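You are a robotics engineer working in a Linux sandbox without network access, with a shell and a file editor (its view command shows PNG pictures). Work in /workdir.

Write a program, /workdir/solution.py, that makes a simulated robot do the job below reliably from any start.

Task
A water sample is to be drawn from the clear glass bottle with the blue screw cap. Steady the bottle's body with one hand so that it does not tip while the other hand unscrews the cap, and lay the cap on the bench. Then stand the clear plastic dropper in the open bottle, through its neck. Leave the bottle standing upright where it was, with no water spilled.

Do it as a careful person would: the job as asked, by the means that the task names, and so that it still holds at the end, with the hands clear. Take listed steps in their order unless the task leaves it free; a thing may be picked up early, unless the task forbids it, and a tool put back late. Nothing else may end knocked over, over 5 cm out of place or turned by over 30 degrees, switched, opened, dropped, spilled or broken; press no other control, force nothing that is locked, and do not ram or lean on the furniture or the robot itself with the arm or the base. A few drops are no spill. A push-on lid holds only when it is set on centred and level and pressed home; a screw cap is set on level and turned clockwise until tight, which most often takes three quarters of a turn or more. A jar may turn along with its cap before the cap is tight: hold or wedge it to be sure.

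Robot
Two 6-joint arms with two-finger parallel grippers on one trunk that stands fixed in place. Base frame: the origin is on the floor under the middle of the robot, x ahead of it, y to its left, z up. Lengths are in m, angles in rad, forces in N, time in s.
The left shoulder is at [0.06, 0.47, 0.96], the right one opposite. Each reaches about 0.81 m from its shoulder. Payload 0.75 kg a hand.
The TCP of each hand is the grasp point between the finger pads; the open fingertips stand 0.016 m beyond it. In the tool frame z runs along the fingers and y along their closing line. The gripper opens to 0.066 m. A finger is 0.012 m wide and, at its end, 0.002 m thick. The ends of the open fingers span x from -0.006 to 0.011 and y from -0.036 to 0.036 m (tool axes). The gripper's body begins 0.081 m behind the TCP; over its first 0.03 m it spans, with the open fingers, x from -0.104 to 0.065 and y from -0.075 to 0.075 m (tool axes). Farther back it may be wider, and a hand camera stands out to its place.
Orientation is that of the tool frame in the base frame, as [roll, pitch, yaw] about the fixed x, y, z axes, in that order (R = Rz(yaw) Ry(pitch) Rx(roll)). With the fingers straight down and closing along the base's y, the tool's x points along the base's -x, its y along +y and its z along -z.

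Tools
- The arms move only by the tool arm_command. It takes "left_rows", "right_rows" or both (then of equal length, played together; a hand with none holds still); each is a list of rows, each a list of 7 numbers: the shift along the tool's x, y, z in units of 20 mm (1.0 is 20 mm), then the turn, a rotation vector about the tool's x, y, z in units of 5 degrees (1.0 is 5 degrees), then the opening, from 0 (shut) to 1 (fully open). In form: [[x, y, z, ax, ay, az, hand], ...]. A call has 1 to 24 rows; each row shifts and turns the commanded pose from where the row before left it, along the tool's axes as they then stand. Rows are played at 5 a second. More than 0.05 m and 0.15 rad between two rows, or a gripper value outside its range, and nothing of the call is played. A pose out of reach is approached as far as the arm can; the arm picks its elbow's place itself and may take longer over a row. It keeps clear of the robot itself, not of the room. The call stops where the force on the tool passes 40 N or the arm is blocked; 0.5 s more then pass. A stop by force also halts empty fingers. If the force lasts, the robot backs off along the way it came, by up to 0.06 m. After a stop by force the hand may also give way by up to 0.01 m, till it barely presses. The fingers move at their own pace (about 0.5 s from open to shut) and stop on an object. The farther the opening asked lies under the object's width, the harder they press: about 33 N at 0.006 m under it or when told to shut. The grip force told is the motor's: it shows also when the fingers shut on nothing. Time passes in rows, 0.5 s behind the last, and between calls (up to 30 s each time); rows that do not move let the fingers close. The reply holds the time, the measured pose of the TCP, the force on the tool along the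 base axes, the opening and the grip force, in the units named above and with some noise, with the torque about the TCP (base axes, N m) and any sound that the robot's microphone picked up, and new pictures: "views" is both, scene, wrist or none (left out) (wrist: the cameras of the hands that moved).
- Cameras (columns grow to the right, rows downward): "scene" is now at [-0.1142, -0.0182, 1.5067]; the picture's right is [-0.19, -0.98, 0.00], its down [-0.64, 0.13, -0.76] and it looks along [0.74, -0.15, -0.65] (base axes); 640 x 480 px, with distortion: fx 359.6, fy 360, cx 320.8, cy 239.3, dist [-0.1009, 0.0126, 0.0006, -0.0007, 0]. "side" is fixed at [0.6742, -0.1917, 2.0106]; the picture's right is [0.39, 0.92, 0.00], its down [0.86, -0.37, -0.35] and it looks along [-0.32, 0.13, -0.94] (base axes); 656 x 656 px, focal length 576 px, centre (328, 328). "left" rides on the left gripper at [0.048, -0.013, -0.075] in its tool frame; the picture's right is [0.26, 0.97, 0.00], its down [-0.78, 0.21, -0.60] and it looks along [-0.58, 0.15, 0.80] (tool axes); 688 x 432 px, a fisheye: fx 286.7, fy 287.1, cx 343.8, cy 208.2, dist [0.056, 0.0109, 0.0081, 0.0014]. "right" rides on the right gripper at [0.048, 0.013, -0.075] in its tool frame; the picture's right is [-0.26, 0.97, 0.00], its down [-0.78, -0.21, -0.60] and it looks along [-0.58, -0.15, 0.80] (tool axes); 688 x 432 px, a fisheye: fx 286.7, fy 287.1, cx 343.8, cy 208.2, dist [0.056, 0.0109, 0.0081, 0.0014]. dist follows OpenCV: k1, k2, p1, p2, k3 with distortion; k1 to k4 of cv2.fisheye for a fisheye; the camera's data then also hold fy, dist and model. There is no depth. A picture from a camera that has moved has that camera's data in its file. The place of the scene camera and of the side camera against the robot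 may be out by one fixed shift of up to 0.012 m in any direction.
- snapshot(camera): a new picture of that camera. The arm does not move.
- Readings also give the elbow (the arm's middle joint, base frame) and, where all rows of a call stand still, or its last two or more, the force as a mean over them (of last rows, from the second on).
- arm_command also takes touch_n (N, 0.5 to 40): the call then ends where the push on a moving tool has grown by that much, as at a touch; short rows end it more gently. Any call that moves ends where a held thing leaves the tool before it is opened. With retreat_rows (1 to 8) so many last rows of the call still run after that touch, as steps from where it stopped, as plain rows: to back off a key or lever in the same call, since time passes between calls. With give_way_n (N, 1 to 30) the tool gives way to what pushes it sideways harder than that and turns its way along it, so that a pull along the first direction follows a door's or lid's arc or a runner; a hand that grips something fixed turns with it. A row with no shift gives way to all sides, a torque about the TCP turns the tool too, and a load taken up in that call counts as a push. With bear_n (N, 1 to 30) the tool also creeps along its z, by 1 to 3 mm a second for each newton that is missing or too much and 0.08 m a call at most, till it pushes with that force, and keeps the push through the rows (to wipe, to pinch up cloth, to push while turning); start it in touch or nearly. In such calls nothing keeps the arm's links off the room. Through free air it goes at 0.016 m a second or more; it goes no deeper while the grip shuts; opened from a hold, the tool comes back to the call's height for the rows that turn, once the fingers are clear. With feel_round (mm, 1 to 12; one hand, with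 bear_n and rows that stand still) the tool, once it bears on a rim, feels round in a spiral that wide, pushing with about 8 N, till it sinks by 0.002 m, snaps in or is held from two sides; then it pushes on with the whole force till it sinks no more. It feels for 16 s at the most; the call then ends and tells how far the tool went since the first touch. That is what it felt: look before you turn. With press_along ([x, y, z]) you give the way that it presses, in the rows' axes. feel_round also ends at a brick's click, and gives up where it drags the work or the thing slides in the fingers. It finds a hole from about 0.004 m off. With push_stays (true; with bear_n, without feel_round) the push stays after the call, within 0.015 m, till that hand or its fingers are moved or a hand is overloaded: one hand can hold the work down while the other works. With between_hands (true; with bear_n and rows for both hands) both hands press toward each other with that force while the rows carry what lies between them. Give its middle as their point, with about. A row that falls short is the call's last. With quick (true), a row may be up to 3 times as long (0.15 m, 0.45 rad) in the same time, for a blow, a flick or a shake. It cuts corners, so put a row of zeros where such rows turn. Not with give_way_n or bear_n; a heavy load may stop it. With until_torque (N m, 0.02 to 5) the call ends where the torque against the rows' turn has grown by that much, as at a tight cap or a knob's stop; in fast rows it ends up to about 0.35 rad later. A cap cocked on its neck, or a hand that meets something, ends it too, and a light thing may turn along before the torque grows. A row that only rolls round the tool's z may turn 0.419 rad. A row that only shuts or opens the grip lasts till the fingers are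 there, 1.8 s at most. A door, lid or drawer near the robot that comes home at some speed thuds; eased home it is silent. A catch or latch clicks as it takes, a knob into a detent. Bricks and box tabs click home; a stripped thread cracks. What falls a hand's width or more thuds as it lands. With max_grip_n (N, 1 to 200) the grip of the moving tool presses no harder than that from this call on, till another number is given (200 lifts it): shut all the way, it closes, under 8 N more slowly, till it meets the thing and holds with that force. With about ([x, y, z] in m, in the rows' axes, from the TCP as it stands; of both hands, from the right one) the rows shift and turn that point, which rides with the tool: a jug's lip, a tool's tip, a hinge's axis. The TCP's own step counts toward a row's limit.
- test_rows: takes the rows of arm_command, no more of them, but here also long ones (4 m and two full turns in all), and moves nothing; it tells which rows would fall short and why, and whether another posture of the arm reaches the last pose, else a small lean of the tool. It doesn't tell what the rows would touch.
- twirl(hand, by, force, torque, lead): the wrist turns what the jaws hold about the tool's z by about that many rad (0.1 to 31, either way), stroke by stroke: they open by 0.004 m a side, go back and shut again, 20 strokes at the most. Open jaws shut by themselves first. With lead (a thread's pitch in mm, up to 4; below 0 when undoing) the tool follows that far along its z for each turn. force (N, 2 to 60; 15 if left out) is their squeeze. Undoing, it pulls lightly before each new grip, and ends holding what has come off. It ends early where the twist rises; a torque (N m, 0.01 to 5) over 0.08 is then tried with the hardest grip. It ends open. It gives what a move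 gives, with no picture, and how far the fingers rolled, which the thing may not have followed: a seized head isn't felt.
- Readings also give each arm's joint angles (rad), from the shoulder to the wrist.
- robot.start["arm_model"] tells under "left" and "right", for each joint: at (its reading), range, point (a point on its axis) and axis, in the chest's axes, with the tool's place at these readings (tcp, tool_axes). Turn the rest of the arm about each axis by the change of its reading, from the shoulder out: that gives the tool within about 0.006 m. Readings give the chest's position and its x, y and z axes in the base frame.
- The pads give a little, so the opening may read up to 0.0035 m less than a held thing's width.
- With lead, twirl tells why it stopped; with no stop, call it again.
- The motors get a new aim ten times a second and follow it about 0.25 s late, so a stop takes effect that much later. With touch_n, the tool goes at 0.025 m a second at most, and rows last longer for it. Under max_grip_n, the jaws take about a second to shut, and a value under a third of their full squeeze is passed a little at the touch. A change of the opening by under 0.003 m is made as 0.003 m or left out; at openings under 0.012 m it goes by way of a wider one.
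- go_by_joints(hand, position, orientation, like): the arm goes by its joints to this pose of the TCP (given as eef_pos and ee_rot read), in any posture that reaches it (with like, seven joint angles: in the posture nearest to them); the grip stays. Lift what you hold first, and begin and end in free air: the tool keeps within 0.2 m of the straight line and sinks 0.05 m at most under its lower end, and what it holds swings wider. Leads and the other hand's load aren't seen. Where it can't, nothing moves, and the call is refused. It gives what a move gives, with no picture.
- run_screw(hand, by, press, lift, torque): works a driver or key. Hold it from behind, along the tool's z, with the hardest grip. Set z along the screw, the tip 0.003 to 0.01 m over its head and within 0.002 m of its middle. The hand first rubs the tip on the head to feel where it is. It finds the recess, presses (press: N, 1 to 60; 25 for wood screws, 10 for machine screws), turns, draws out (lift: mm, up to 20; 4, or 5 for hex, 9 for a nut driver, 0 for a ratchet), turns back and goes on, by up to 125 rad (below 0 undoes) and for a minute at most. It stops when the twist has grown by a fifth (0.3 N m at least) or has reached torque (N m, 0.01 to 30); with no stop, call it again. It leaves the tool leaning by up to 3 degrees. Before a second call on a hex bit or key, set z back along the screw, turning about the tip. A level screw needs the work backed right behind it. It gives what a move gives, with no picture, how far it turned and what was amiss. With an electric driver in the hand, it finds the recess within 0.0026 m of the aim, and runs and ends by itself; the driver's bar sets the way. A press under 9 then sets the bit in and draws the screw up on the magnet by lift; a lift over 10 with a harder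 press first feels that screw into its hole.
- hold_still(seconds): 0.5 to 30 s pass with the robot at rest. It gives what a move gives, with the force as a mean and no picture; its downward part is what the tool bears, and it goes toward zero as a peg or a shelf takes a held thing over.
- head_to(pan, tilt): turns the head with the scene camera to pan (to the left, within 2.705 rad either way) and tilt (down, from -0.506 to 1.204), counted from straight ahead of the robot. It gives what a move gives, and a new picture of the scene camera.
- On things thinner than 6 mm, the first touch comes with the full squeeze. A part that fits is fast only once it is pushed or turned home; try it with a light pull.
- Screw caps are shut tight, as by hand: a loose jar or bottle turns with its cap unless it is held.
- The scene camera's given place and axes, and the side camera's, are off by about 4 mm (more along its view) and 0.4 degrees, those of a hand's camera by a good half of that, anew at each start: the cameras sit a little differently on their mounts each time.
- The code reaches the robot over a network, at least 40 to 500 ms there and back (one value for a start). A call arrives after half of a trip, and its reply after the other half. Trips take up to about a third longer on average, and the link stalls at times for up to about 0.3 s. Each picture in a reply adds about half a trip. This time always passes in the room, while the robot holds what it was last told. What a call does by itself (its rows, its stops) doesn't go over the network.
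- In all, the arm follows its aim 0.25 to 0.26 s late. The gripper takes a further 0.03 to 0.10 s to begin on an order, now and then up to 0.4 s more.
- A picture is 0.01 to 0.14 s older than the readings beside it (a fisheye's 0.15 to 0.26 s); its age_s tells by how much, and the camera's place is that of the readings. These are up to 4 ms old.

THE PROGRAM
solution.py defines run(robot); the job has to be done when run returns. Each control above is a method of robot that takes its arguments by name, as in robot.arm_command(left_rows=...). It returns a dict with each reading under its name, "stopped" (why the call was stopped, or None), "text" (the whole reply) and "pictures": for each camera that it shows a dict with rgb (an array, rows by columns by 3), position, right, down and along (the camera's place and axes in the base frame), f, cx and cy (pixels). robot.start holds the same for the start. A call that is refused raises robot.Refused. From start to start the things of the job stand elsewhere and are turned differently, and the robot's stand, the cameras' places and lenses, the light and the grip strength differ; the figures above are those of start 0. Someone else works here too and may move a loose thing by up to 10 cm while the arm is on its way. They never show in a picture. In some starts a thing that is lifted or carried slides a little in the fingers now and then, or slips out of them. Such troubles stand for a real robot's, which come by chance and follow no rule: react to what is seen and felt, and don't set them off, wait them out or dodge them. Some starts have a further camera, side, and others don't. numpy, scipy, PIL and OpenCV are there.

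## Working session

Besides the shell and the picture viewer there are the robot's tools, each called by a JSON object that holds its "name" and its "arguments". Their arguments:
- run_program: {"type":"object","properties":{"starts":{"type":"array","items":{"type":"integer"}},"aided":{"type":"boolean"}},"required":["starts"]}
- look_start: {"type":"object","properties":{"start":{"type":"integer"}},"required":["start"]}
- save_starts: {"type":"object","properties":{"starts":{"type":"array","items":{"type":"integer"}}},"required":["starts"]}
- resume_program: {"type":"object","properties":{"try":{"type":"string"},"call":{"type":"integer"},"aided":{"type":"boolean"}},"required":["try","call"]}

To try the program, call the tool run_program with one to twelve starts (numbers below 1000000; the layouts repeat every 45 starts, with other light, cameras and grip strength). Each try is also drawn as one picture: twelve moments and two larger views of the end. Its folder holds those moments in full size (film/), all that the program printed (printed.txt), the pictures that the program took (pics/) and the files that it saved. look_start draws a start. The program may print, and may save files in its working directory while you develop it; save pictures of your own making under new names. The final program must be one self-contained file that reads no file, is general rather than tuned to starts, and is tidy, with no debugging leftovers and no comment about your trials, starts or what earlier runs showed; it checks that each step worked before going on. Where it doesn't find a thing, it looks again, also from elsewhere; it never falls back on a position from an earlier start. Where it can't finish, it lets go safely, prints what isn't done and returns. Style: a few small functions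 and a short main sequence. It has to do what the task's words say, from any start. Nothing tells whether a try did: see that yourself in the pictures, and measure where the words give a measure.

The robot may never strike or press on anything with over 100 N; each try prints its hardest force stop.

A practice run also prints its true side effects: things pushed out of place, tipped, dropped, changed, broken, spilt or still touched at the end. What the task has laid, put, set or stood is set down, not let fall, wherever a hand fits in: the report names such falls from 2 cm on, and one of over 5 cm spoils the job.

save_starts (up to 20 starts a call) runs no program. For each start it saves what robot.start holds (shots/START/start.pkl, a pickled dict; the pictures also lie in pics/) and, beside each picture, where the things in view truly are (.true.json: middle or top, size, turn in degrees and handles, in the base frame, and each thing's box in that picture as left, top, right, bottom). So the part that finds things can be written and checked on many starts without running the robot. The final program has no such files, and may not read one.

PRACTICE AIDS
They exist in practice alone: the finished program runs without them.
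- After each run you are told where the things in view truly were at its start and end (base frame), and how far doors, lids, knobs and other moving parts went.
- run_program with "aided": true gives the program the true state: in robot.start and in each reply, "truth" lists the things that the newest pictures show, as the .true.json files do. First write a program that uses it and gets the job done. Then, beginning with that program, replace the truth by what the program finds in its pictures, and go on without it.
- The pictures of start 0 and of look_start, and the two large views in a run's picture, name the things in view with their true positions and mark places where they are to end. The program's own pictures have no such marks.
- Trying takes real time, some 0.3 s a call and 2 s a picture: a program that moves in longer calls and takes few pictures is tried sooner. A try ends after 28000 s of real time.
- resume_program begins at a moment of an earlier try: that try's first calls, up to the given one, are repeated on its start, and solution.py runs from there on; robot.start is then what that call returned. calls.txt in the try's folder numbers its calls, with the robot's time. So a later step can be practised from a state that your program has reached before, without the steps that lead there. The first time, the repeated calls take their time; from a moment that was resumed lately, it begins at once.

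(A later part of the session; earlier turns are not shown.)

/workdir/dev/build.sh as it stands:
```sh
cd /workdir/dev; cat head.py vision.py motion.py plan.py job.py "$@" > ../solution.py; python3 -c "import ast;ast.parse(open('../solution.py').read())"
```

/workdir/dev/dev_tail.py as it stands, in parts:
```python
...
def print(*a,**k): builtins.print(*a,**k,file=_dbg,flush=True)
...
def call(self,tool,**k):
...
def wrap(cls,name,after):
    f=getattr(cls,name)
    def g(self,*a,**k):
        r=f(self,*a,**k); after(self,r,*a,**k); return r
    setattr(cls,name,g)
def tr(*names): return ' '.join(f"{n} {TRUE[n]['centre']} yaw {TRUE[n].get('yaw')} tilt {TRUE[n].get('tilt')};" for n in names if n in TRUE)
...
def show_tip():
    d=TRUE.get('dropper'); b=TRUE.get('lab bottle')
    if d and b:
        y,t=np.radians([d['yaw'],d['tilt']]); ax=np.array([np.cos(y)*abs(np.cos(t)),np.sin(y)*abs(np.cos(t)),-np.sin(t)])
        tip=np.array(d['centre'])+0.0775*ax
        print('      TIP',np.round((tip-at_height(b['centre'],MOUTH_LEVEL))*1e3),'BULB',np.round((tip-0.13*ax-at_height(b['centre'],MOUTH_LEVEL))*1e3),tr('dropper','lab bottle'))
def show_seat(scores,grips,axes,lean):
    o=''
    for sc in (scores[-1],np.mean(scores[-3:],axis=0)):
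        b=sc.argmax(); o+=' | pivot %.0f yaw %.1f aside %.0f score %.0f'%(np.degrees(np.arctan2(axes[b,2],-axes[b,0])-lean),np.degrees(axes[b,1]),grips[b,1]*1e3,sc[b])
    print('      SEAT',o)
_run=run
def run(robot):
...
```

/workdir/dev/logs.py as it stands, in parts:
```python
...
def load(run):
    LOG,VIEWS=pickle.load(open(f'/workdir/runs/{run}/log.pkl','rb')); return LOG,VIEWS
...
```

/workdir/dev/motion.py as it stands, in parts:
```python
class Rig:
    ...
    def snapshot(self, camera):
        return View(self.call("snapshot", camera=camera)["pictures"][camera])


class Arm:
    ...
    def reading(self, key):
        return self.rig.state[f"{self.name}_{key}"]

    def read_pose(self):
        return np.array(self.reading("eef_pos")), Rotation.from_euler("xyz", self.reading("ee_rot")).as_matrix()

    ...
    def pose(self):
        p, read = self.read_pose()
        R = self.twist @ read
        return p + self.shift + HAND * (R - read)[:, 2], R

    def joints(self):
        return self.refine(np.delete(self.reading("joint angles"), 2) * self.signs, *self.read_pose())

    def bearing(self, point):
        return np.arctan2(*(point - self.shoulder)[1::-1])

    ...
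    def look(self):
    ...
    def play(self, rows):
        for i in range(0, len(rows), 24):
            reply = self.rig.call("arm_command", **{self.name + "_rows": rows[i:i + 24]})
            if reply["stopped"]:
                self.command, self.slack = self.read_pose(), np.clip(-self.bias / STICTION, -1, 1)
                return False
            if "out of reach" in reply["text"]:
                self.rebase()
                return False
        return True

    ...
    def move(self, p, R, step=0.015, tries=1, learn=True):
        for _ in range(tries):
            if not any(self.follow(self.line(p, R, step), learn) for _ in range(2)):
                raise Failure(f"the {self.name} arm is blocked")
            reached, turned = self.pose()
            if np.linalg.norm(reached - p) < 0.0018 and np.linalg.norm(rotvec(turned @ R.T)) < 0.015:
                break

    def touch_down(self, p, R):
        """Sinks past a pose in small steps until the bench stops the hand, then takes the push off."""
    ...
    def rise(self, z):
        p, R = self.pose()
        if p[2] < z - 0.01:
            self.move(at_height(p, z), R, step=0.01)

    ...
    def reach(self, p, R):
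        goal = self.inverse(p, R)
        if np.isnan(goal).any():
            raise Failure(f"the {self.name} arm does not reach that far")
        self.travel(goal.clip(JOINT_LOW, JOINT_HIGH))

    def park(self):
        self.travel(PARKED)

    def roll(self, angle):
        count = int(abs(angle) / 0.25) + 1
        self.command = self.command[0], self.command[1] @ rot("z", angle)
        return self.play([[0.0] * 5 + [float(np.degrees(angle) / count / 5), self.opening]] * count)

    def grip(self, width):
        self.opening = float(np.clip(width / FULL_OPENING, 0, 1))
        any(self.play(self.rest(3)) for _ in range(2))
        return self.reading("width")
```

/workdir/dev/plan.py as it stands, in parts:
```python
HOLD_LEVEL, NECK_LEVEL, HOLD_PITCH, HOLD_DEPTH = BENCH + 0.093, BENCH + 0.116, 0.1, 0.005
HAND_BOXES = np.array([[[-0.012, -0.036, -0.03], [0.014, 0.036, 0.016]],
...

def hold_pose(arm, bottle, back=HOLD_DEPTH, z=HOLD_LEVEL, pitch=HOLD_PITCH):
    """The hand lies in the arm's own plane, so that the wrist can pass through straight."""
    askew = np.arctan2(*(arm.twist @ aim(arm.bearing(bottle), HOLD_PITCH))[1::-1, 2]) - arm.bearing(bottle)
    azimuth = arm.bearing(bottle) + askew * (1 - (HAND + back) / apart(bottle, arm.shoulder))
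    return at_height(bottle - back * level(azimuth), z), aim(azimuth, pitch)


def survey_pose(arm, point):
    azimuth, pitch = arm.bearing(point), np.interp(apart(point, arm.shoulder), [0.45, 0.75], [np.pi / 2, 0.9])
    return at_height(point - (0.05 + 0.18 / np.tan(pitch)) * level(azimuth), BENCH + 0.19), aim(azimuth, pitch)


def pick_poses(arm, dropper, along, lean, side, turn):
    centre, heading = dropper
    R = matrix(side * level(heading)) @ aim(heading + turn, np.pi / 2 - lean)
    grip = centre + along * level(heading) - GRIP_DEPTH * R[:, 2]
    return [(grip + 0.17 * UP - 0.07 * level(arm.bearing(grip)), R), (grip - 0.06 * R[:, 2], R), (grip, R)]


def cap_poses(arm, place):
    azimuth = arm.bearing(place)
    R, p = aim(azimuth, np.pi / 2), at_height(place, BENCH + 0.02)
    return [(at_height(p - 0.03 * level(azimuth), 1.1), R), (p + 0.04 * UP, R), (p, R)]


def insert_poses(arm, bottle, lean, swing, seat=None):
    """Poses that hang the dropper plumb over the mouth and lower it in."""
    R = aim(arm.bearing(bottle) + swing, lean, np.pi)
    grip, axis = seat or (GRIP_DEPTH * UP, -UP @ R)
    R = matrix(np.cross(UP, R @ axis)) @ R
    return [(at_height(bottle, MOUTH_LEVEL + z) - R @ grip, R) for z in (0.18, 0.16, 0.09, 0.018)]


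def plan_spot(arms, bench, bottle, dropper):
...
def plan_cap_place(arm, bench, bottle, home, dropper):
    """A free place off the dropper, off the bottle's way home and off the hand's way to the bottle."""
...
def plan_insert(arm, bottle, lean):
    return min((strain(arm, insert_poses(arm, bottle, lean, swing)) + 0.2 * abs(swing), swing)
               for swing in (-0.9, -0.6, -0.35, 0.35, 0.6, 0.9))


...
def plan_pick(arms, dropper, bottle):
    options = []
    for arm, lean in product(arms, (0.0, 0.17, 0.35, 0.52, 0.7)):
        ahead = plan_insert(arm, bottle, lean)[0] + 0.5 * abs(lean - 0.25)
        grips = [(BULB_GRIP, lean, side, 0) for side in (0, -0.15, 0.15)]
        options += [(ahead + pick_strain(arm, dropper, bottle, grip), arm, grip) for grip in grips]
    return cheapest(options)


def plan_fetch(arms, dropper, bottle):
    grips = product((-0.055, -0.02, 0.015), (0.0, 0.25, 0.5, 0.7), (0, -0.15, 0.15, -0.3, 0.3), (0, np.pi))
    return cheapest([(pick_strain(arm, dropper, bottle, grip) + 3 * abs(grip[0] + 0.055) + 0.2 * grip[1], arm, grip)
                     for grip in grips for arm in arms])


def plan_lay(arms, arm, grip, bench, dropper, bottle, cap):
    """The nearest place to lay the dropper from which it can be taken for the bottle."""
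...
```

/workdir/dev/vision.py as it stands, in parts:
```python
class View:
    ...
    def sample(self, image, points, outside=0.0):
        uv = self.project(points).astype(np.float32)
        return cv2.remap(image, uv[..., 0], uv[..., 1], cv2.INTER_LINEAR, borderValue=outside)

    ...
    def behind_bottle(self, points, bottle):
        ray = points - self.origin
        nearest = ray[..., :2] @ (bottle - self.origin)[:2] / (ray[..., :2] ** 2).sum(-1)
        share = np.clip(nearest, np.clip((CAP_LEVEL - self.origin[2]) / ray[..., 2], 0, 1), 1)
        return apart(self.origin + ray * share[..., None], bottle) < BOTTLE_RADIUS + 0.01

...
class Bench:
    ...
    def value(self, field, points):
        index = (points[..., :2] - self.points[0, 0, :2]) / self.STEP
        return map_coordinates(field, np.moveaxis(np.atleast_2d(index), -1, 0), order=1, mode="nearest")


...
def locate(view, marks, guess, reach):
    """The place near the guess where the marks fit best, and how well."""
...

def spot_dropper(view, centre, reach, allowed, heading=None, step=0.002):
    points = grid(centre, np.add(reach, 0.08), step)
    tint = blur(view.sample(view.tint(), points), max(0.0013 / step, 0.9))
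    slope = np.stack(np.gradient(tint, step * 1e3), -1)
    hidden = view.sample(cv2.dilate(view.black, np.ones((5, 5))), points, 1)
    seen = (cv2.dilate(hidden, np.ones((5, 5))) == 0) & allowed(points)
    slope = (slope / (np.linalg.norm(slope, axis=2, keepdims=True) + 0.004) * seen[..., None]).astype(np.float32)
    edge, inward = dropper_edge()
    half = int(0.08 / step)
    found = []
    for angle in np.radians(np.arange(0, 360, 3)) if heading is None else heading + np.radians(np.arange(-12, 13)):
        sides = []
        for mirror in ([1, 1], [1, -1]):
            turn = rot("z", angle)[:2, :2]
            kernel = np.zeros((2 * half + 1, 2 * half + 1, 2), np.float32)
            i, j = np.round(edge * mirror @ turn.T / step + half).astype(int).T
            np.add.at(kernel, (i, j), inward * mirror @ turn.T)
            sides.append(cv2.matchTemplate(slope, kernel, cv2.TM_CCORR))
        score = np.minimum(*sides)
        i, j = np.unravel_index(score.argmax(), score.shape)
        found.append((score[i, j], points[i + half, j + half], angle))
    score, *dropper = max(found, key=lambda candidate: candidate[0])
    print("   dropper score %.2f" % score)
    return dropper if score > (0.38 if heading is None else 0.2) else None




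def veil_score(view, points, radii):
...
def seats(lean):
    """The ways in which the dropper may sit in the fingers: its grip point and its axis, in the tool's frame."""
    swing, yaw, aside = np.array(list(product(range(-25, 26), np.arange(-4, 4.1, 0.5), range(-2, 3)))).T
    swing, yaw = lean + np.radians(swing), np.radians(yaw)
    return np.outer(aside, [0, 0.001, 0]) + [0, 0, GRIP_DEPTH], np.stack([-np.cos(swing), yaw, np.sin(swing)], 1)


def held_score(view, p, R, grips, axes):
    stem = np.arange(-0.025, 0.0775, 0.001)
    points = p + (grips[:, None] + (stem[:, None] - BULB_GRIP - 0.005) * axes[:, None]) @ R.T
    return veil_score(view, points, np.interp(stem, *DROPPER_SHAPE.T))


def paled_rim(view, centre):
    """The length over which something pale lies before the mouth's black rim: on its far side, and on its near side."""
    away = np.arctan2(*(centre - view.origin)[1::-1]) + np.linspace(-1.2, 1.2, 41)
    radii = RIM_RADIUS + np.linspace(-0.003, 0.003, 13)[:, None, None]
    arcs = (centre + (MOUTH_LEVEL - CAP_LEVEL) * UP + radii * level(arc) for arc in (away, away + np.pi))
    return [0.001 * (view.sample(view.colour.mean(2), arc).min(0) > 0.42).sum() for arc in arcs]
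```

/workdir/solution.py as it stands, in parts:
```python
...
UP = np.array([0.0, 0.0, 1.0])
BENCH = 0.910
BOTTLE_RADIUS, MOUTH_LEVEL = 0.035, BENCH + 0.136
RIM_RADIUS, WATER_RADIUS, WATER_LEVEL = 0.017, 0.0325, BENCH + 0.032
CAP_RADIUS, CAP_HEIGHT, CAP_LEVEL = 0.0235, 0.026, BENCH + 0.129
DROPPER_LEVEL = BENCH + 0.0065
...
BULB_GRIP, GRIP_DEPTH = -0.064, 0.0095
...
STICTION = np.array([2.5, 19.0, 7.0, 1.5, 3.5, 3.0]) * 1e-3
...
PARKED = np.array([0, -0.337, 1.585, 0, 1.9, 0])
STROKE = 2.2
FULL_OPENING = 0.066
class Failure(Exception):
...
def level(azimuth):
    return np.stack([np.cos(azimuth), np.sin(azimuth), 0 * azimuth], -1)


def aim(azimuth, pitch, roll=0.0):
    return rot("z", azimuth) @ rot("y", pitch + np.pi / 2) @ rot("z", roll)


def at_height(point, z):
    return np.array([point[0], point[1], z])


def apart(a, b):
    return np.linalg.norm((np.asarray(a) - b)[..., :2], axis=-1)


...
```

```bash
cd /workdir/dev && for f in head vision motion plan job; do cp $f.py ${f}_v4.py; done
python3 - <<'EOF'
import re
def sub(f,a,b):
    s=open(f).read(); assert s.count(a)==1,(f,a,s.count(a)); open(f,'w').write(s.replace(a,b))
sub('vision.py','''    print("   dropper score %.2f" % score)
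    return dropper if score > (0.38 if heading is None else 0.2) else None



''','''    return score, dropper

''')
sub('vision.py','''    """The ways in which the dropper may sit in the fingers: its grip point and its axis, in the tool's frame."""
    swing, yaw, aside = np.array(list(product(range(-25, 26), np.arange(-4, 4.1, 0.5), range(-2, 3)))).T
    swing, yaw = lean + np.radians(swing), np.radians(yaw)
    return np.outer(aside, [0, 0.001, 0]) + [0, 0, GRIP_DEPTH], np.stack([-np.cos(swing), yaw, np.sin(swing)], 1)
''','''    """The ways in which the dropper may sit in the fingers: grip point and axis in the tool's frame, and how odd each is."""
    pivot, yaw, aside = np.array(list(product(range(-25, 26), np.arange(-4, 4.1, 0.5), range(-2, 3)))).T
    axes = np.stack([-np.cos(lean + np.radians(pivot)), np.radians(yaw), np.sin(lean + np.radians(pivot))], 1)
    return np.outer(aside, [0, 0.001, 0]) + GRIP_DEPTH * UP, axes, np.abs(pivot - 1) + 3 * np.abs(yaw)
''')
sub('motion.py','''                self.command, self.slack = self.read_pose(), np.clip(-self.bias / STICTION, -1, 1)
                return False
''','''                self.command, self.slack = self.read_pose(), np.clip(-self.bias / STICTION, -1, 1)
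                if "left the tool" in reply["stopped"]:
                    raise Failure(f"what the {self.name} hand held has slipped out")
                return False
''')
sub('plan.py','HOLD_LEVEL, NECK_LEVEL, HOLD_PITCH, HOLD_DEPTH = BENCH + 0.093, BENCH + 0.116, 0.1, 0.005','BODY_LEVEL, NECK_LEVEL, HOLD_PITCH, HOLD_DEPTH = BENCH + 0.099, BENCH + 0.124, 0.1, 0.005')
sub('plan.py','back=HOLD_DEPTH, z=HOLD_LEVEL,','back=HOLD_DEPTH, z=NECK_LEVEL,')
sub('plan.py','0.5 * abs(lean - 0.25)','0.6 * abs(lean - 0.15)')
EOF
cat > job.py <<'EOF'
class Job:
    def __init__(self, robot):
        self.rig = Rig(robot)
        self.arms = [Arm(self.rig, "left"), Arm(self.rig, "right")]
        self.bench = self.bottle = self.dropper = self.cap = None
        self.home = self.first_seen = self.roles = self.keeper = self.load = None
        self.capped = True

    def head_views(self):
        yield self.rig.snapshot("scene")
        for pan, tilt in ((0.35, 0.8), (-0.35, 0.8), (0.0, 0.72)):
            yield View(self.rig.call("head_to", pan=pan, tilt=tilt)["pictures"]["scene"])

    def bottle_in(self, view, guess, reach):
        found, score = locate(view, capped_marks if self.capped else open_marks, guess, reach)
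        return found if score > (0.45 if self.capped else 0.3 if np.max(reach) < 0.05 else 0.42) else None

    def dropper_in(self, view, centre, reach, heading=None):
        score, found = spot_dropper(view, centre, reach, heading, lambda points: self.bench.value(self.bench.bare, points)
                                    & ~view.behind_bottle(points, self.bottle))
        return found if score > (0.38 if heading is None else 0.2) else None

    def find_bottle(self):
        for view in self.head_views():
            found = None if self.capped else self.bottle_in(view, self.bottle, 0.045)
            if found is None:
                found = self.bottle_in(view, np.array([0.5, 0, CAP_LEVEL]), [0.26, 0.38])
            if found is not None:
                self.bottle = at_height(found, CAP_LEVEL)
                self.bench = self.bench or Bench(view, self.bottle)
                return
        raise Failure("the bottle is not in sight")

    def find_dropper(self):
        for view in self.head_views():
            self.dropper = self.dropper_in(view, np.array([0.45, 0, DROPPER_LEVEL]), [0.2, 0.36])
            if self.dropper is not None:
                return
        raise Failure("the dropper is not in sight")

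    def sight_bottle(self, arm, reach, ranged=True):
        view = arm.look()
        found = self.bottle_in(view, self.bottle, reach)
        if found is None:
            raise Failure("the bottle is not where it was seen")
        if ranged:
            arm.shift[2] += CAP_LEVEL - found[2]
        else:
            found = view.origin + (found - view.origin) * apart(self.bottle, view.origin) / apart(found, view.origin)
        self.bottle = at_height(found, CAP_LEVEL)

    def take_bottle(self, arm):
        self.leave_bottle()
        arm.reach(*hold_pose(arm, self.bottle, 0.17, 1.12, 0.8))
        self.sight_bottle(arm, 0.045)
        arm.move(*hold_pose(arm, self.bottle, 0.1, 1.1, 0.7), tries=2)
        self.sight_bottle(arm, 0.02)
        arm.move(*hold_pose(arm, self.bottle, 0.06, NECK_LEVEL - 0.008), tries=2)
        if self.capped:
            self.sight_bottle(arm, 0.012, ranged=False)
        else:
            arm.look()
        self.keeper = arm
        self.grip_neck(self.bottle)

    def held_bottle(self):
        p, R = self.keeper.pose()
        return at_height(p + HOLD_DEPTH * R[:, 2], CAP_LEVEL)

    def grip_neck(self, place):
        self.keeper.grip(FULL_OPENING)
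        self.keeper.move(*hold_pose(self.keeper, place), step=0.008, tries=2)
        if not 0.03 < self.keeper.grip(0) < 0.052:
            raise Failure("the bottle's neck is not in the hand")
        self.bottle = self.held_bottle()

    def grip_body(self):
        """The body is wider than the hand opens, so the fingers sink onto its upper end and shut there."""
        for z in (BODY_LEVEL, BODY_LEVEL - 0.008):
            self.keeper.grip(0.061)
            self.keeper.touch_down(*hold_pose(self.keeper, self.bottle, z=z))
            if self.keeper.grip(0) > 0.055:
                return
        raise Failure("the bottle's body is not in the hand")

    def carry_bottle(self, goal):
        arm, length = self.keeper, apart(self.bottle, goal)
        if length > 0.012:
            z = arm.pose()[0][2]
            for place in np.linspace(self.bottle, goal, int(length / 0.05) + 2):
                arm.move(*hold_pose(arm, place, z=z + 0.018), step=0.006, tries=2)
                arm.check_held(0.03, "bottle")
            arm.touch_down(*hold_pose(arm, goal, z=z))
            self.bottle = self.held_bottle()

    def leave_bottle(self):
        if self.keeper is not None:
            arm, self.bottle, self.keeper = self.keeper, self.held_bottle(), None
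            arm.grip(FULL_OPENING)
            arm.rise(NECK_LEVEL)
            arm.move(*hold_pose(arm, self.bottle, 0.06), step=0.008)
            arm.move(*hold_pose(arm, self.bottle, 0.12, 1.13, 0.7))
            arm.park()

    def centre_over_cap(self, arm, roll):
        azimuth = arm.bearing(self.bottle)
        arm.reach(at_height(self.bottle - 0.07 * level(azimuth), 1.13), aim(azimuth, np.pi / 2))
        self.sight_bottle(arm, 0.045)
        arm.move(at_height(self.bottle, 1.085), aim(azimuth, np.pi / 2, roll), step=0.025, tries=2)
        self.sight_bottle(arm, 0.02)
        arm.move(at_height(self.bottle, CAP_LEVEL + 0.007), aim(azimuth, np.pi / 2, roll), step=0.01, tries=3)

    def cap_lifts_off(self, arm):
        (p, R), held = arm.pose(), self.keeper.pose()[0]
        arm.move(p + 0.015 * UP, R, step=0.004, learn=False)
        if arm.reading("width") > 0.04 and (arm.pose()[0] - p - self.keeper.pose()[0] + held)[2] > 0.009:
            return True
        arm.grip(0.058)
        arm.move(p, R, step=0.004, tries=3)
        return False

    def unscrew(self, arm):
        self.centre_over_cap(arm, STROKE / 2 - 1.2 * arm.side)
        for stroke in range(12):
            if not 0.04 < arm.grip(0) < 0.052:
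                raise Failure("the cap is not in the hand")
            arm.roll(-STROKE)
            self.keeper.check_held(0.05, "bottle")
            if stroke >= 3 and self.cap_lifts_off(arm):
                return
            arm.grip(0.058)
            arm.roll(STROKE)
        raise Failure("the cap does not come off")

    def open_bottle(self):
        """Brings the bottle within reach of both hands, takes its cap off and stands it back."""
        if not self.capped:
            return
        self.find_bottle()
        if self.home is None:
            self.find_dropper()
            self.first_seen, self.roles = self.bottle, plan_spot(self.arms, self.bench, self.bottle, self.dropper)
        spot, carrier, holder, twister = self.roles
        self.take_bottle(carrier)
        if self.home is None:
            self.home = self.bottle
        self.carry_bottle(spot)
        if holder is not carrier:
            self.take_bottle(holder)
        self.grip_body()
        self.unscrew(twister)
        self.capped, self.cap = False, plan_cap_place(twister, self.bench, self.bottle, self.home, self.dropper)
        self.load = twister, cap_poses(twister, self.cap)
        p, R = twister.pose()
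        twister.move(p + 0.03 * UP, R, step=0.006)
        twister.move(p + 0.05 * UP - 0.11 * level(twister.bearing(p)), aim(twister.bearing(p), np.pi / 2))
        if holder is carrier:
            self.grip_neck(self.held_bottle())
            self.carry_bottle(self.home)
        self.leave_bottle()

    def set_down(self):
        """Lays what a hand holds at the place that is kept for it; tells whether it was still in the hand."""
        (arm, (above, near, down)), self.load = self.load, None
        if arm.reading("width") > 0.003:
            arm.move(*near, step=0.02, tries=2)
            arm.touch_down(*down)
        width = arm.reading("width")
        if width > 0.003:
            arm.grip(width + 0.024)
            arm.move(*near, step=0.01)
        arm.move(*above)
        arm.grip(FULL_OPENING)
        arm.park()
        return width > 0.003

    def lay_cap(self):
        if self.load:
            self.load[0].move(*self.load[1][0], step=0.02)
            if not self.set_down():
                raise Failure("the cap slipped from the hand")

    def return_bottle(self):
        if self.home is not None:
            self.find_bottle()
            if apart(self.bottle, self.first_seen) > 0.022:
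                self.take_bottle(self.roles[1])
                self.carry_bottle(self.home)
                self.leave_bottle()

    def survey_dropper(self, arm):
        """Looks at the dropper from above; tells whether it lies as it was thought to."""
        centre, heading = self.dropper
        arm.reach(*survey_pose(arm, centre))
        view = arm.look()
        self.dropper = self.dropper_in(view, centre, 0.12) or self.dropper_in(view, centre, 0.035, heading)
        if self.dropper is None:
            raise Failure("the dropper is not where it was seen")
        return apart(self.dropper[0], centre) < 0.045 and np.cos(self.dropper[1] - heading) > 0.97

    def pick_dropper(self, arm, grip):
        above, near, _ = pick_poses(arm, self.dropper, *grip)
        arm.reach(*above)
        arm.move(*near, tries=2)
        self.dropper = self.dropper_in(arm.look(), self.dropper[0], 0.02, self.dropper[1])
        if self.dropper is None:
            raise Failure("the dropper is not where it was seen")
        self.load = arm, pick_poses(arm, self.dropper, *grip)
        p, R = self.load[1][2]
        arm.grip(0.036)
        arm.touch_down(p, R)
        arm.grip(0)
        arm.move(p + 0.04 * UP, R, step=0.008)
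        arm.check_held(0.009 if grip[0] == BULB_GRIP else 0.003, "dropper")

    def take_dropper(self):
        """Takes the dropper by its bulb; where it lies badly for that, a hand first lays it anew."""
        self.find_dropper()
        for patience in np.arange(1, 4, 0.4):
            cost, arm, grip = plan_pick(self.arms, self.dropper, self.bottle)
            if cost > patience:
                _, arm, grip = plan_fetch(self.arms, self.dropper, self.bottle)
            if not self.survey_dropper(arm):
                arm.park()
                continue
            self.pick_dropper(arm, grip)
            if cost <= patience:
                arm.move(*self.load[1][0])
                return arm, grip[1]
            place = plan_lay(self.arms, arm, grip, self.bench, self.dropper, self.bottle, self.cap)
            self.load = arm, pick_poses(arm, place or self.dropper, *grip)
            self.set_down()
            self.find_dropper()
        raise Failure("the dropper cannot be taken by its bulb")

    def aim_dropper(self, arm, lean, swing):
        """Looks from beside the bottle for its mouth, and for how the dropper sits in the fingers."""
        (grips, axes, oddness), scores, sightings = seats(lean), [], 0
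        for aside in (0.04, 0.06, 0.03, 0.0, 0.05, 0.03):
            p, R = insert_poses(arm, self.bottle, lean, swing)[0]
            arm.move(p - aside * arm.side * R[:, 1], R, tries=2)
            arm.check_held(0.003, "dropper")
            view = arm.look()
            scores.append(held_score(view, *arm.pose(), grips, axes))
            found = self.bottle_in(view, self.bottle, 0.045)
            if found is not None:
                self.bottle, sightings = at_height(found, CAP_LEVEL), sightings + 1
            if sightings == 3:
                best = (np.mean(scores[-3:], axis=0) - oddness).argmax()
                return grips[best], axes[best]
        raise Failure("the bottle is not where it was seen")

    def stem_in_mouth(self, arm):
        view = arm.look()
        mouth = self.bottle_in(view, self.bottle, 0.012)
        return mouth is not None and paled_rim(view, mouth, 0) > 0.005 > paled_rim(view, mouth, np.pi)

    def stand_dropper(self):
        self.find_bottle()
        arm, lean = self.take_dropper()
        swing = plan_insert(arm, self.bottle, lean)[1]
        arm.reach(*insert_poses(arm, self.bottle, lean, swing)[0])
        for _ in range(2):
            above, over, halfway, (p, R) = insert_poses(arm, self.bottle, lean, swing, self.aim_dropper(arm, lean, swing))
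            arm.move(*over, step=0.006, tries=2)
            arm.look()
            arm.move(*halfway, step=0.006, tries=2)
            if self.stem_in_mouth(arm):
                break
            arm.move(*above, step=0.01)
        else:
            raise Failure("the dropper misses the mouth")
        arm.move(p, R, step=0.006, tries=2)
        self.load = None
        arm.grip(0.04)
        arm.move(p + 0.04 * UP - 0.03 * R[:, 2], R, step=0.008)
        arm.move(p + 0.12 * UP - 0.06 * R[:, 2], R)
        arm.park()

    def check_bottle(self):
        self.find_bottle()
        if apart(self.bottle, self.first_seen) > 0.045:
            raise Failure("the bottle does not stand where it was")

    def let_go(self):
        self.leave_bottle()
        if self.load:
            arm, poses = self.load
            arm.rise(1.1 if arm.pose()[1][2, 2] < -0.7 else 1.22)
            arm.reach(*poses[0])
            self.set_down()
        for arm in self.arms:
            if np.abs(arm.joints() - PARKED).max() > 0.2:
                arm.grip(FULL_OPENING)
                arm.rise(1.12)
                arm.park()

    def attempt(self, step):
        for again in range(4):
            try:
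                if again:
                    self.let_go()
                step()
                return True
            except Failure as failure:
                print(f"Trouble: {failure}.")
        return False


def run(robot):
    job = Job(robot)
    steps = [("unscrew the cap", job.open_bottle), ("lay the cap on the bench", job.lay_cap),
             ("stand the bottle where it was", job.return_bottle), ("stand the dropper in the bottle", job.stand_dropper),
             ("see the bottle upright in its place", job.check_bottle)]
    while steps and job.attempt(steps[0][1]):
        steps.pop(0)
    if steps:
        job.attempt(job.let_go)
        if job.capped:
            job.attempt(job.return_bottle)
        print("Not done:", "; ".join(name for name, _ in steps))
EOF
python3 - <<'EOF'
def sub(f,a,b):
    s=open(f).read(); assert s.count(a)==1,(f,a,s.count(a)); open(f,'w').write(s.replace(a,b))
sub('vision.py','def spot_dropper(view, centre, reach, allowed, heading=None, step=0.002):','def spot_dropper(view, centre, reach, heading, allowed, step=0.002):')
s=open('vision.py').read(); i=s.index('def paled_rim')
open('vision.py','w').write(s[:i]+'''def paled_rim(view, centre, turn):
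    """The length over which something pale lies before the mouth's black rim, that far round from its far side."""
    arc = np.arctan2(*(centre - view.origin)[1::-1]) + turn + np.linspace(-1.2, 1.2, 41)
    radii = RIM_RADIUS + np.linspace(-0.003, 0.003, 13)[:, None, None]
    rim = centre + (MOUTH_LEVEL - CAP_LEVEL) * UP + radii * level(arc)
    return 0.001 * (view.sample(view.colour.mean(2), rim).min(0) > 0.42).sum()


''')
sub('motion.py','''        return self.reading("width")

''','''        return self.reading("width")

    def check_held(self, width, thing):
        if self.reading("width") < width:
            raise Failure(f"the {thing} is not in the hand")

''')
s=open('dev_tail.py').read()
i=s.index('def show_seat'); j=s.index('_run=run')
s=s[:i]+'''def fwrap(name,after):
    f=globals()[name]
    def g(*a,**k):
        r=f(*a,**k); after(r,*a,**k); return r
    globals()[name]=g
fwrap('locate',lambda r,*a:print('   locate %.2f'%r[1],r[0]))
fwrap('spot_dropper',lambda r,*a:print('   dropper score %.2f'%r[0]))
fwrap('paled_rim',lambda r,*a:print('   PALE',a[2],r))
fwrap('plan_spot',lambda r,*a:print('PLAN spot',r[0],r[1].name,r[2].name))
fwrap('plan_fetch',lambda r,*a:print('PLAN fetch',r[0],r[1].name,r[2]))
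fwrap('plan_lay',lambda r,*a:print('PLAN lay',r))
fwrap('plan_cap_place',lambda r,*a:print('PLAN cap',r))
fwrap('held_score',lambda r,v,p,R,g,ax:print('      SEAT1 swing %.0f yaw %.1f score %.0f'%(np.degrees(np.arctan2(ax[r.argmax(),2],-ax[r.argmax(),0])),np.degrees(ax[r.argmax(),1]),r.max())))
wrap(Job,'aim_dropper',lambda s,r,arm,lean,swing:print('      SEAT lean %.2f pivot %.0f yaw %.1f aside %.0f'%(lean,np.degrees(np.arctan2(r[1][2],-r[1][0])-lean),np.degrees(r[1][1]),r[0][1]*1e3)))
wrap(Job,'pick_dropper',lambda s,r,arm,grip:print('PICKED',arm.name,grip,arm.reading('width')))
wrap(Job,'stem_in_mouth',lambda s,r,arm:(print('   GUARD',r),show_tip()))
wrap(Job,'carry_bottle',lambda s,r,g:print('CARRIED',s.bottle,tr('lab bottle')))
wrap(Job,'grip_body',lambda s,r:print('BODY',s.keeper.reading('width'),s.keeper.pose()[0][2]))
'''+s[j:]
open('dev_tail.py','w').write(s)
EOF
sh build.sh dev_tail.py && python3 -c "
import os; os.chdir('/tmp')
exec(open('/workdir/solution.py').read()); builtins.print('ok')"
```

```text
ok
```

{"name": "run_program", "arguments": {"starts": [0,2,5,10,11,17,18,19,20,21,22,23], "aided": true}}

```text
start 0: the program ran to its end; ended at 552 s after 285 calls; force stops 0; side effects: none; picture: runs/015_start0/film.png
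truly, at the start (base frame, m): lab bottle middle [0.563, -0.11, 0.978], turned 121.0 degrees; dropper middle [0.458, -0.015, 0.917], turned 115.0 degrees; bench scale tare button middle [0.534, 0.495, 0.929], slid to -0.0 (shut 0.0, open 0.002); sampling spoon middle [0.586, 0.374, 0.914], turned 5.0 degrees; bench scale middle [0.62, 0.55, 0.919], turned -90.0 degrees; nail brush middle [0.58, 0.28, 0.927], turned 0.0 degrees
truly, at the end (base frame, m): lab bottle middle [0.565, -0.1, 0.978], turned 130.0 degrees; dropper middle [0.563, -0.101, 0.992], turned -92.0 degrees; bench scale tare button middle [0.534, 0.495, 0.929], slid to -0.0 (shut 0.0, open 0.002); sampling spoon middle [0.586, 0.374, 0.914], turned 5.0 degrees; bench scale middle [0.62, 0.55, 0.919], turned -90.0 degrees; nail brush middle [0.58, 0.28, 0.927], turned 0.0 degrees
truly, parts that move: bench scale tare button slides from 0 (shut) to 2 (open) mm: -0 at the start, -0 to -0 on the way, -0 at the end

start 2: the program ran to its end; ended at 433 s after 244 calls; force stops 0; side effects: none; picture: runs/015_start2/film.png
truly, at the start (base frame, m): lab bottle middle [0.569, -0.119, 0.978], turned 94.0 degrees; dropper middle [0.499, -0.015, 0.917], turned 24.0 degrees; bench scale tare button middle [0.534, 0.395, 0.929], slid to -0.0 (shut 0.0, open 0.002); soil core middle [0.562, 0.642, 0.939], turned -91.0 degrees; bench scale middle [0.62, 0.45, 0.919], turned -90.0 degrees; soil core middle [0.562, 0.72, 0.939], turned -98.0 degrees; soil core middle [0.638, 0.642, 0.939], turned -70.0 degrees; sampling spoon middle [0.586, 0.274, 0.914], turned 5.0 degrees
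truly, at the end (base frame, m): lab bottle middle [0.565, -0.115, 0.978], turned 100.0 degrees; dropper middle [0.499, -0.015, 0.917], turned 24.0 degrees; bench scale tare button middle [0.534, 0.395, 0.929], slid to -0.0 (shut 0.0, open 0.002); soil core middle [0.562, 0.642, 0.939], turned -91.0 degrees; bench scale middle [0.62, 0.45, 0.919], turned -90.0 degrees; soil core middle [0.562, 0.72, 0.939], turned -98.0 degrees; soil core middle [0.638, 0.642, 0.939], turned -70.0 degrees; sampling spoon middle [0.586, 0.274, 0.914], turned 5.0 degrees
truly, parts that move: bench scale tare button slides from 0 (shut) to 2 (open) mm: -0 at the start, -0 to -0 on the way, -0 at the end

start 5: the program ran to its end; ended at 391 s after 192 calls; force stops 0; side effects: none; picture: runs/015_start5/film.png
truly, at the start (base frame, m): lab bottle middle [0.581, -0.107, 0.978], turned -24.0 degrees; dropper middle [0.428, 0.096, 0.917], turned 117.0 degrees; bench scale tare button middle [0.534, 0.495, 0.929], slid to -0.0 (shut 0.0, open 0.002); sampling spoon middle [0.586, 0.374, 0.914], turned 5.0 degrees; bench scale middle [0.62, 0.55, 0.919], turned -90.0 degrees; nail brush middle [0.58, 0.28, 0.927], turned 0.0 degrees; soil core middle [0.562, 0.742, 0.939], turned -91.0 degrees
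truly, at the end (base frame, m): lab bottle middle [0.584, -0.107, 0.978], turned -24.0 degrees; dropper middle [0.582, -0.108, 0.992], turned 34.0 degrees; bench scale tare button middle [0.534, 0.495, 0.929], slid to -0.0 (shut 0.0, open 0.002); bench scale middle [0.62, 0.55, 0.919], turned -90.0 degrees; sampling spoon middle [0.586, 0.374, 0.914], turned 5.0 degrees; nail brush middle [0.58, 0.28, 0.927], turned 0.0 degrees; soil core middle [0.562, 0.742, 0.939], turned -91.0 degrees
truly, parts that move: bench scale tare button slides from 0 (shut) to 2 (open) mm: -0 at the start, -0 to -0 on the way, -0 at the end

start 10: the program ran to its end; ended at 666 s after 361 calls; force stops 0; side effects: none; picture: runs/015_start10/film.png
truly, at the start (base frame, m): lab bottle middle [0.451, -0.039, 0.978], turned 29.0 degrees; dropper middle [0.447, -0.224, 0.917], turned -136.0 degrees; bench scale tare button middle [0.584, 0.495, 0.929], slid to -0.0 (shut 0.0, open 0.002); nail brush middle [0.63, 0.28, 0.927], turned 0.0 degrees; sampling spoon middle [0.636, 0.374, 0.914], turned 5.0 degrees; bench scale middle [0.67, 0.55, 0.919], turned -90.0 degrees
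truly, at the end (base frame, m): lab bottle middle [0.455, -0.042, 0.978], turned -15.0 degrees; dropper middle [0.452, -0.045, 0.992], turned 22.0 degrees; bench scale tare button middle [0.584, 0.495, 0.929], slid to -0.0 (shut 0.0, open 0.002); cap middle [0.553, -0.246, 0.923], turned -177.0 degrees; nail brush middle [0.63, 0.28, 0.927], turned 0.0 degrees; sampling spoon middle [0.636, 0.374, 0.914], turned 5.0 degrees; bench scale middle [0.67, 0.55, 0.919], turned -90.0 degrees
truly, parts that move: bench scale tare button slides from 0 (shut) to 2 (open) mm: -0 at the start, -0 to -0 on the way, -0 at the end

start 11: the program ran to its end; ended at 628 s after 335 calls; force stops 0; side effects: none; picture: runs/015_start11/film.png
truly, at the start (base frame, m): lab bottle middle [0.587, -0.114, 0.978], turned 128.0 degrees; dropper middle [0.358, 0.05, 0.917], turned 34.0 degrees; bench scale tare button middle [0.584, 0.345, 0.929], slid to -0.0 (shut 0.0, open 0.002); soil core middle [0.612, 0.592, 0.939], turned -91.0 degrees; soil core middle [0.612, 0.67, 0.939], turned -98.0 degrees; bench scale middle [0.67, 0.4, 0.919], turned -90.0 degrees
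truly, at the end (base frame, m): lab bottle middle [0.591, -0.111, 0.978], turned 131.0 degrees; dropper middle [0.619, -0.004, 0.947], turned 126.0 degrees; cap middle [0.487, -0.292, 0.923], turned 21.0 degrees; bench scale tare button middle [0.584, 0.345, 0.929], slid to -0.0 (shut 0.0, open 0.002); soil core middle [0.612, 0.592, 0.939], turned -91.0 degrees; soil core middle [0.612, 0.67, 0.939], turned -98.0 degrees
truly, parts that move: bench scale tare button slides from 0 (shut) to 2 (open) mm: -0 at the start, -0 to -0 on the way, -0 at the end

start 17: the program ran to its end; ended at 501 s after 270 calls; force stops 0; side effects: none; picture: runs/015_start17/film.png
truly, at the start (base frame, m): lab bottle middle [0.543, -0.145, 0.978], turned -3.0 degrees; dropper middle [0.483, -0.027, 0.917], turned -45.0 degrees; bench scale tare button middle [0.584, 0.495, 0.929], slid to -0.0 (shut 0.0, open 0.002); cap middle [0.543, -0.145, 1.039], turned -3.0 degrees; nail brush middle [0.63, 0.28, 0.927], turned 0.0 degrees; sampling spoon middle [0.636, 0.374, 0.914], turned 5.0 degrees; bench scale middle [0.67, 0.55, 0.919], turned -90.0 degrees
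truly, at the end (base frame, m): lab bottle middle [0.545, -0.137, 0.978], turned 6.0 degrees; dropper middle [0.544, -0.14, 0.992], turned -2.0 degrees; bench scale tare button middle [0.584, 0.495, 0.929], slid to -0.0 (shut 0.0, open 0.002)
truly, parts that move: bench scale tare button slides from 0 (shut) to 2 (open) mm: -0 at the start, -0 to -0 on the way, -0 at the end

start 18: the program ran to its end; ended at 653 s after 298 calls; force stops 0; side effects: none; picture: runs/015_start18/film.png
truly, at the start (base frame, m): lab bottle middle [0.635, 0.044, 0.978], turned -59.0 degrees; dropper middle [0.315, 0.034, 0.917], turned 101.0 degrees; nail brush middle [0.63, 0.43, 0.927], turned 0.0 degrees; bench scale tare button middle [0.584, 0.645, 0.929], slid to -0.0 (shut 0.0, open 0.002); sponge middle [0.62, 0.33, 0.926]; sampling spoon middle [0.636, 0.524, 0.914], turned 5.0 degrees
truly, at the end (base frame, m): lab bottle middle [0.622, 0.046, 0.978], turned -57.0 degrees; dropper middle [0.621, 0.044, 0.993], turned 108.0 degrees; cap middle [0.48, 0.282, 0.923], turned -150.0 degrees; nail brush middle [0.63, 0.43, 0.927], turned 0.0 degrees; bench scale tare button middle [0.584, 0.645, 0.929], slid to -0.0 (shut 0.0, open 0.002); sponge middle [0.62, 0.33, 0.926]; sampling spoon middle [0.636, 0.524, 0.914], turned 5.0 degrees
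truly, parts that move: bench scale tare button slides from 0 (shut) to 2 (open) mm: -0 at the start, -0 to -0 on the way, -0 at the end

start 19: the program ran to its end; ended at 298 s after 142 calls; force stops 0; side effects: none; picture: runs/015_start19/film.png
truly, at the start (base frame, m): lab bottle middle [0.507, -0.082, 0.978], turned 177.0 degrees; dropper middle [0.368, 0.075, 0.917], turned -4.0 degrees; bench scale tare button middle [0.534, 0.495, 0.929], slid to -0.0 (shut 0.0, open 0.002); sampling spoon middle [0.586, 0.374, 0.914], turned 5.0 degrees; bench scale middle [0.62, 0.55, 0.919], turned -90.0 degrees; nail brush middle [0.58, 0.28, 0.927], turned 0.0 degrees; soil core middle [0.562, 0.742, 0.939], turned -91.0 degrees
truly, at the end (base frame, m): lab bottle middle [0.504, -0.086, 0.978], turned 175.0 degrees; dropper middle [0.502, -0.083, 0.992], turned -66.0 degrees; cap middle [0.49, -0.227, 0.923], turned -65.0 degrees; sampling spoon middle [0.586, 0.374, 0.914], turned 5.0 degrees; bench scale middle [0.62, 0.55, 0.919], turned -90.0 degrees; nail brush middle [0.58, 0.28, 0.927], turned 0.0 degrees; soil core middle [0.562, 0.742, 0.939], turned -91.0 degrees
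truly, parts that move: bench scale tare button slides from 0 (shut) to 2 (open) mm: -0 at the start, -0 to -0 on the way, -0 at the end

start 20: the program ran to its end; ended at 240 s after 118 calls; force stops 0; side effects: lab bottle was pushed out of place; picture: runs/015_start20/film.png
truly, at the start (base frame, m): lab bottle middle [0.57, 0.13, 0.978], turned 138.0 degrees; dropper middle [0.471, -0.015, 0.917], turned 36.0 degrees; bench scale tare button middle [0.534, 0.595, 0.929], slid to -0.0 (shut 0.0, open 0.002); nail brush middle [0.58, 0.38, 0.927], turned 0.0 degrees; sampling spoon middle [0.586, 0.474, 0.914], turned 5.0 degrees; sponge middle [0.57, 0.28, 0.926]; bench scale middle [0.62, 0.65, 0.919], turned -90.0 degrees; cap middle [0.57, 0.13, 1.039], turned 138.0 degrees
truly, at the end (base frame, m): lab bottle middle [0.426, 0.182, 0.978], turned 139.0 degrees; dropper middle [0.471, -0.015, 0.917], turned 36.0 degrees; bench scale tare button middle [0.534, 0.595, 0.929], slid to -0.0 (shut 0.0, open 0.002); nail brush middle [0.58, 0.38, 0.927], turned 0.0 degrees; sampling spoon middle [0.586, 0.474, 0.914], turned 5.0 degrees; sponge middle [0.57, 0.28, 0.926]; bench scale middle [0.62, 0.65, 0.919], turned -90.0 degrees
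truly, parts that move: bench scale tare button slides from 0 (shut) to 2 (open) mm: -0 at the start, -0 to -0 on the way, -0 at the end

start 21: the program ran to its end; ended at 375 s after 204 calls; force stops 0; side effects: none; picture: runs/015_start21/film.png
truly, at the start (base frame, m): lab bottle middle [0.582, -0.127, 0.978], turned 38.0 degrees; dropper middle [0.421, -0.106, 0.917], turned -89.0 degrees; soil core middle [0.562, 0.542, 0.939], turned -91.0 degrees; bench scale tare button middle [0.534, 0.295, 0.929], slid to -0.0 (shut 0.0, open 0.002); soil core middle [0.562, 0.62, 0.939], turned -98.0 degrees; soil core middle [0.638, 0.542, 0.939], turned -70.0 degrees; soil core middle [0.562, 0.698, 0.939], turned -105.0 degrees; core tray middle [0.6, 0.62, 0.918], turned -90.0 degrees; bench scale middle [0.62, 0.35, 0.919], turned -90.0 degrees; soil core middle [0.638, 0.62, 0.939], turned -77.0 degrees
truly, at the end (base frame, m): lab bottle middle [0.578, -0.127, 0.978], turned 43.0 degrees; dropper middle [0.581, -0.127, 0.992], turned 66.0 degrees; cap middle [0.473, -0.334, 0.923], turned -177.0 degrees; soil core middle [0.562, 0.542, 0.939], turned -91.0 degrees; bench scale tare button middle [0.534, 0.295, 0.929], slid to -0.0 (shut 0.0, open 0.002); soil core middle [0.562, 0.62, 0.939], turned -98.0 degrees; soil core middle [0.562, 0.698, 0.939], turned -105.0 degrees; soil core middle [0.638, 0.542, 0.939], turned -70.0 degrees; core tray middle [0.6, 0.62, 0.918], turned -90.0 degrees; bench scale middle [0.62, 0.35, 0.919], turned -90.0 degrees; soil core middle [0.638, 0.62, 0.939], turned -77.0 degrees
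truly, parts that move: bench scale tare button slides from 0 (shut) to 2 (open) mm: -0 at the start, -0 to -0 on the way, -0 at the end

start 22: the program ran to its end; ended at 196 s after 111 calls; force stops 8, the hardest at 40 N; side effects: none; picture: runs/015_start22/film.png
truly, at the start (base frame, m): lab bottle middle [0.56, 0.094, 0.978], turned -41.0 degrees; dropper middle [0.351, 0.085, 0.917], turned 22.0 degrees; bench scale tare button middle [0.534, 0.595, 0.929], slid to -0.0 (shut 0.0, open 0.002); nail brush middle [0.58, 0.38, 0.927], turned 0.0 degrees; sampling spoon middle [0.586, 0.474, 0.914], turned 5.0 degrees; sponge middle [0.57, 0.28, 0.926]; bench scale middle [0.62, 0.65, 0.919], turned -90.0 degrees
truly, at the end (base frame, m): lab bottle middle [0.573, 0.078, 0.978], turned -53.0 degrees; dropper middle [0.351, 0.085, 0.917], turned 22.0 degrees; bench scale tare button middle [0.534, 0.595, 0.929], slid to -0.0 (shut 0.0, open 0.002); nail brush middle [0.58, 0.38, 0.927], turned 0.0 degrees; sampling spoon middle [0.586, 0.474, 0.914], turned 5.0 degrees; sponge middle [0.57, 0.28, 0.926]; bench scale middle [0.62, 0.65, 0.919], turned -90.0 degrees
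truly, parts that move: bench scale tare button slides from 0 (shut) to 2 (open) mm: -0 at the start, -0 to -0 on the way, -0 at the end

start 23: the program ran to its end; ended at 447 s after 247 calls; force stops 0; side effects: none; picture: runs/015_start23/film.png
truly, at the start (base frame, m): lab bottle middle [0.4, 0.017, 0.978], turned -8.0 degrees; dropper middle [0.373, -0.118, 0.917], turned 120.0 degrees; bench scale tare button middle [0.534, 0.495, 0.929], slid to -0.0 (shut 0.0, open 0.002); sampling spoon middle [0.586, 0.374, 0.914], turned 5.0 degrees; bench scale middle [0.62, 0.55, 0.919], turned -90.0 degrees; nail brush middle [0.58, 0.28, 0.927], turned 0.0 degrees; soil core middle [0.562, 0.742, 0.939], turned -91.0 degrees
truly, at the end (base frame, m): lab bottle middle [0.399, 0.018, 0.978], turned -4.0 degrees; dropper middle [0.4, 0.019, 0.992], turned -81.0 degrees; bench scale tare button middle [0.534, 0.495, 0.929], slid to -0.0 (shut 0.0, open 0.002); cap middle [0.388, 0.221, 0.923], turned 35.0 degrees; bench scale middle [0.62, 0.55, 0.919], turned -90.0 degrees; sampling spoon middle [0.586, 0.374, 0.914], turned 5.0 degrees; nail brush middle [0.58, 0.28, 0.927], turned 0.0 degrees; soil core middle [0.562, 0.742, 0.939], turned -91.0 degrees
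truly, parts that move: bench scale tare button slides from 0 (shut) to 2 (open) mm: -0 at the start, -0 to -0 on the way, -0 at the end
```

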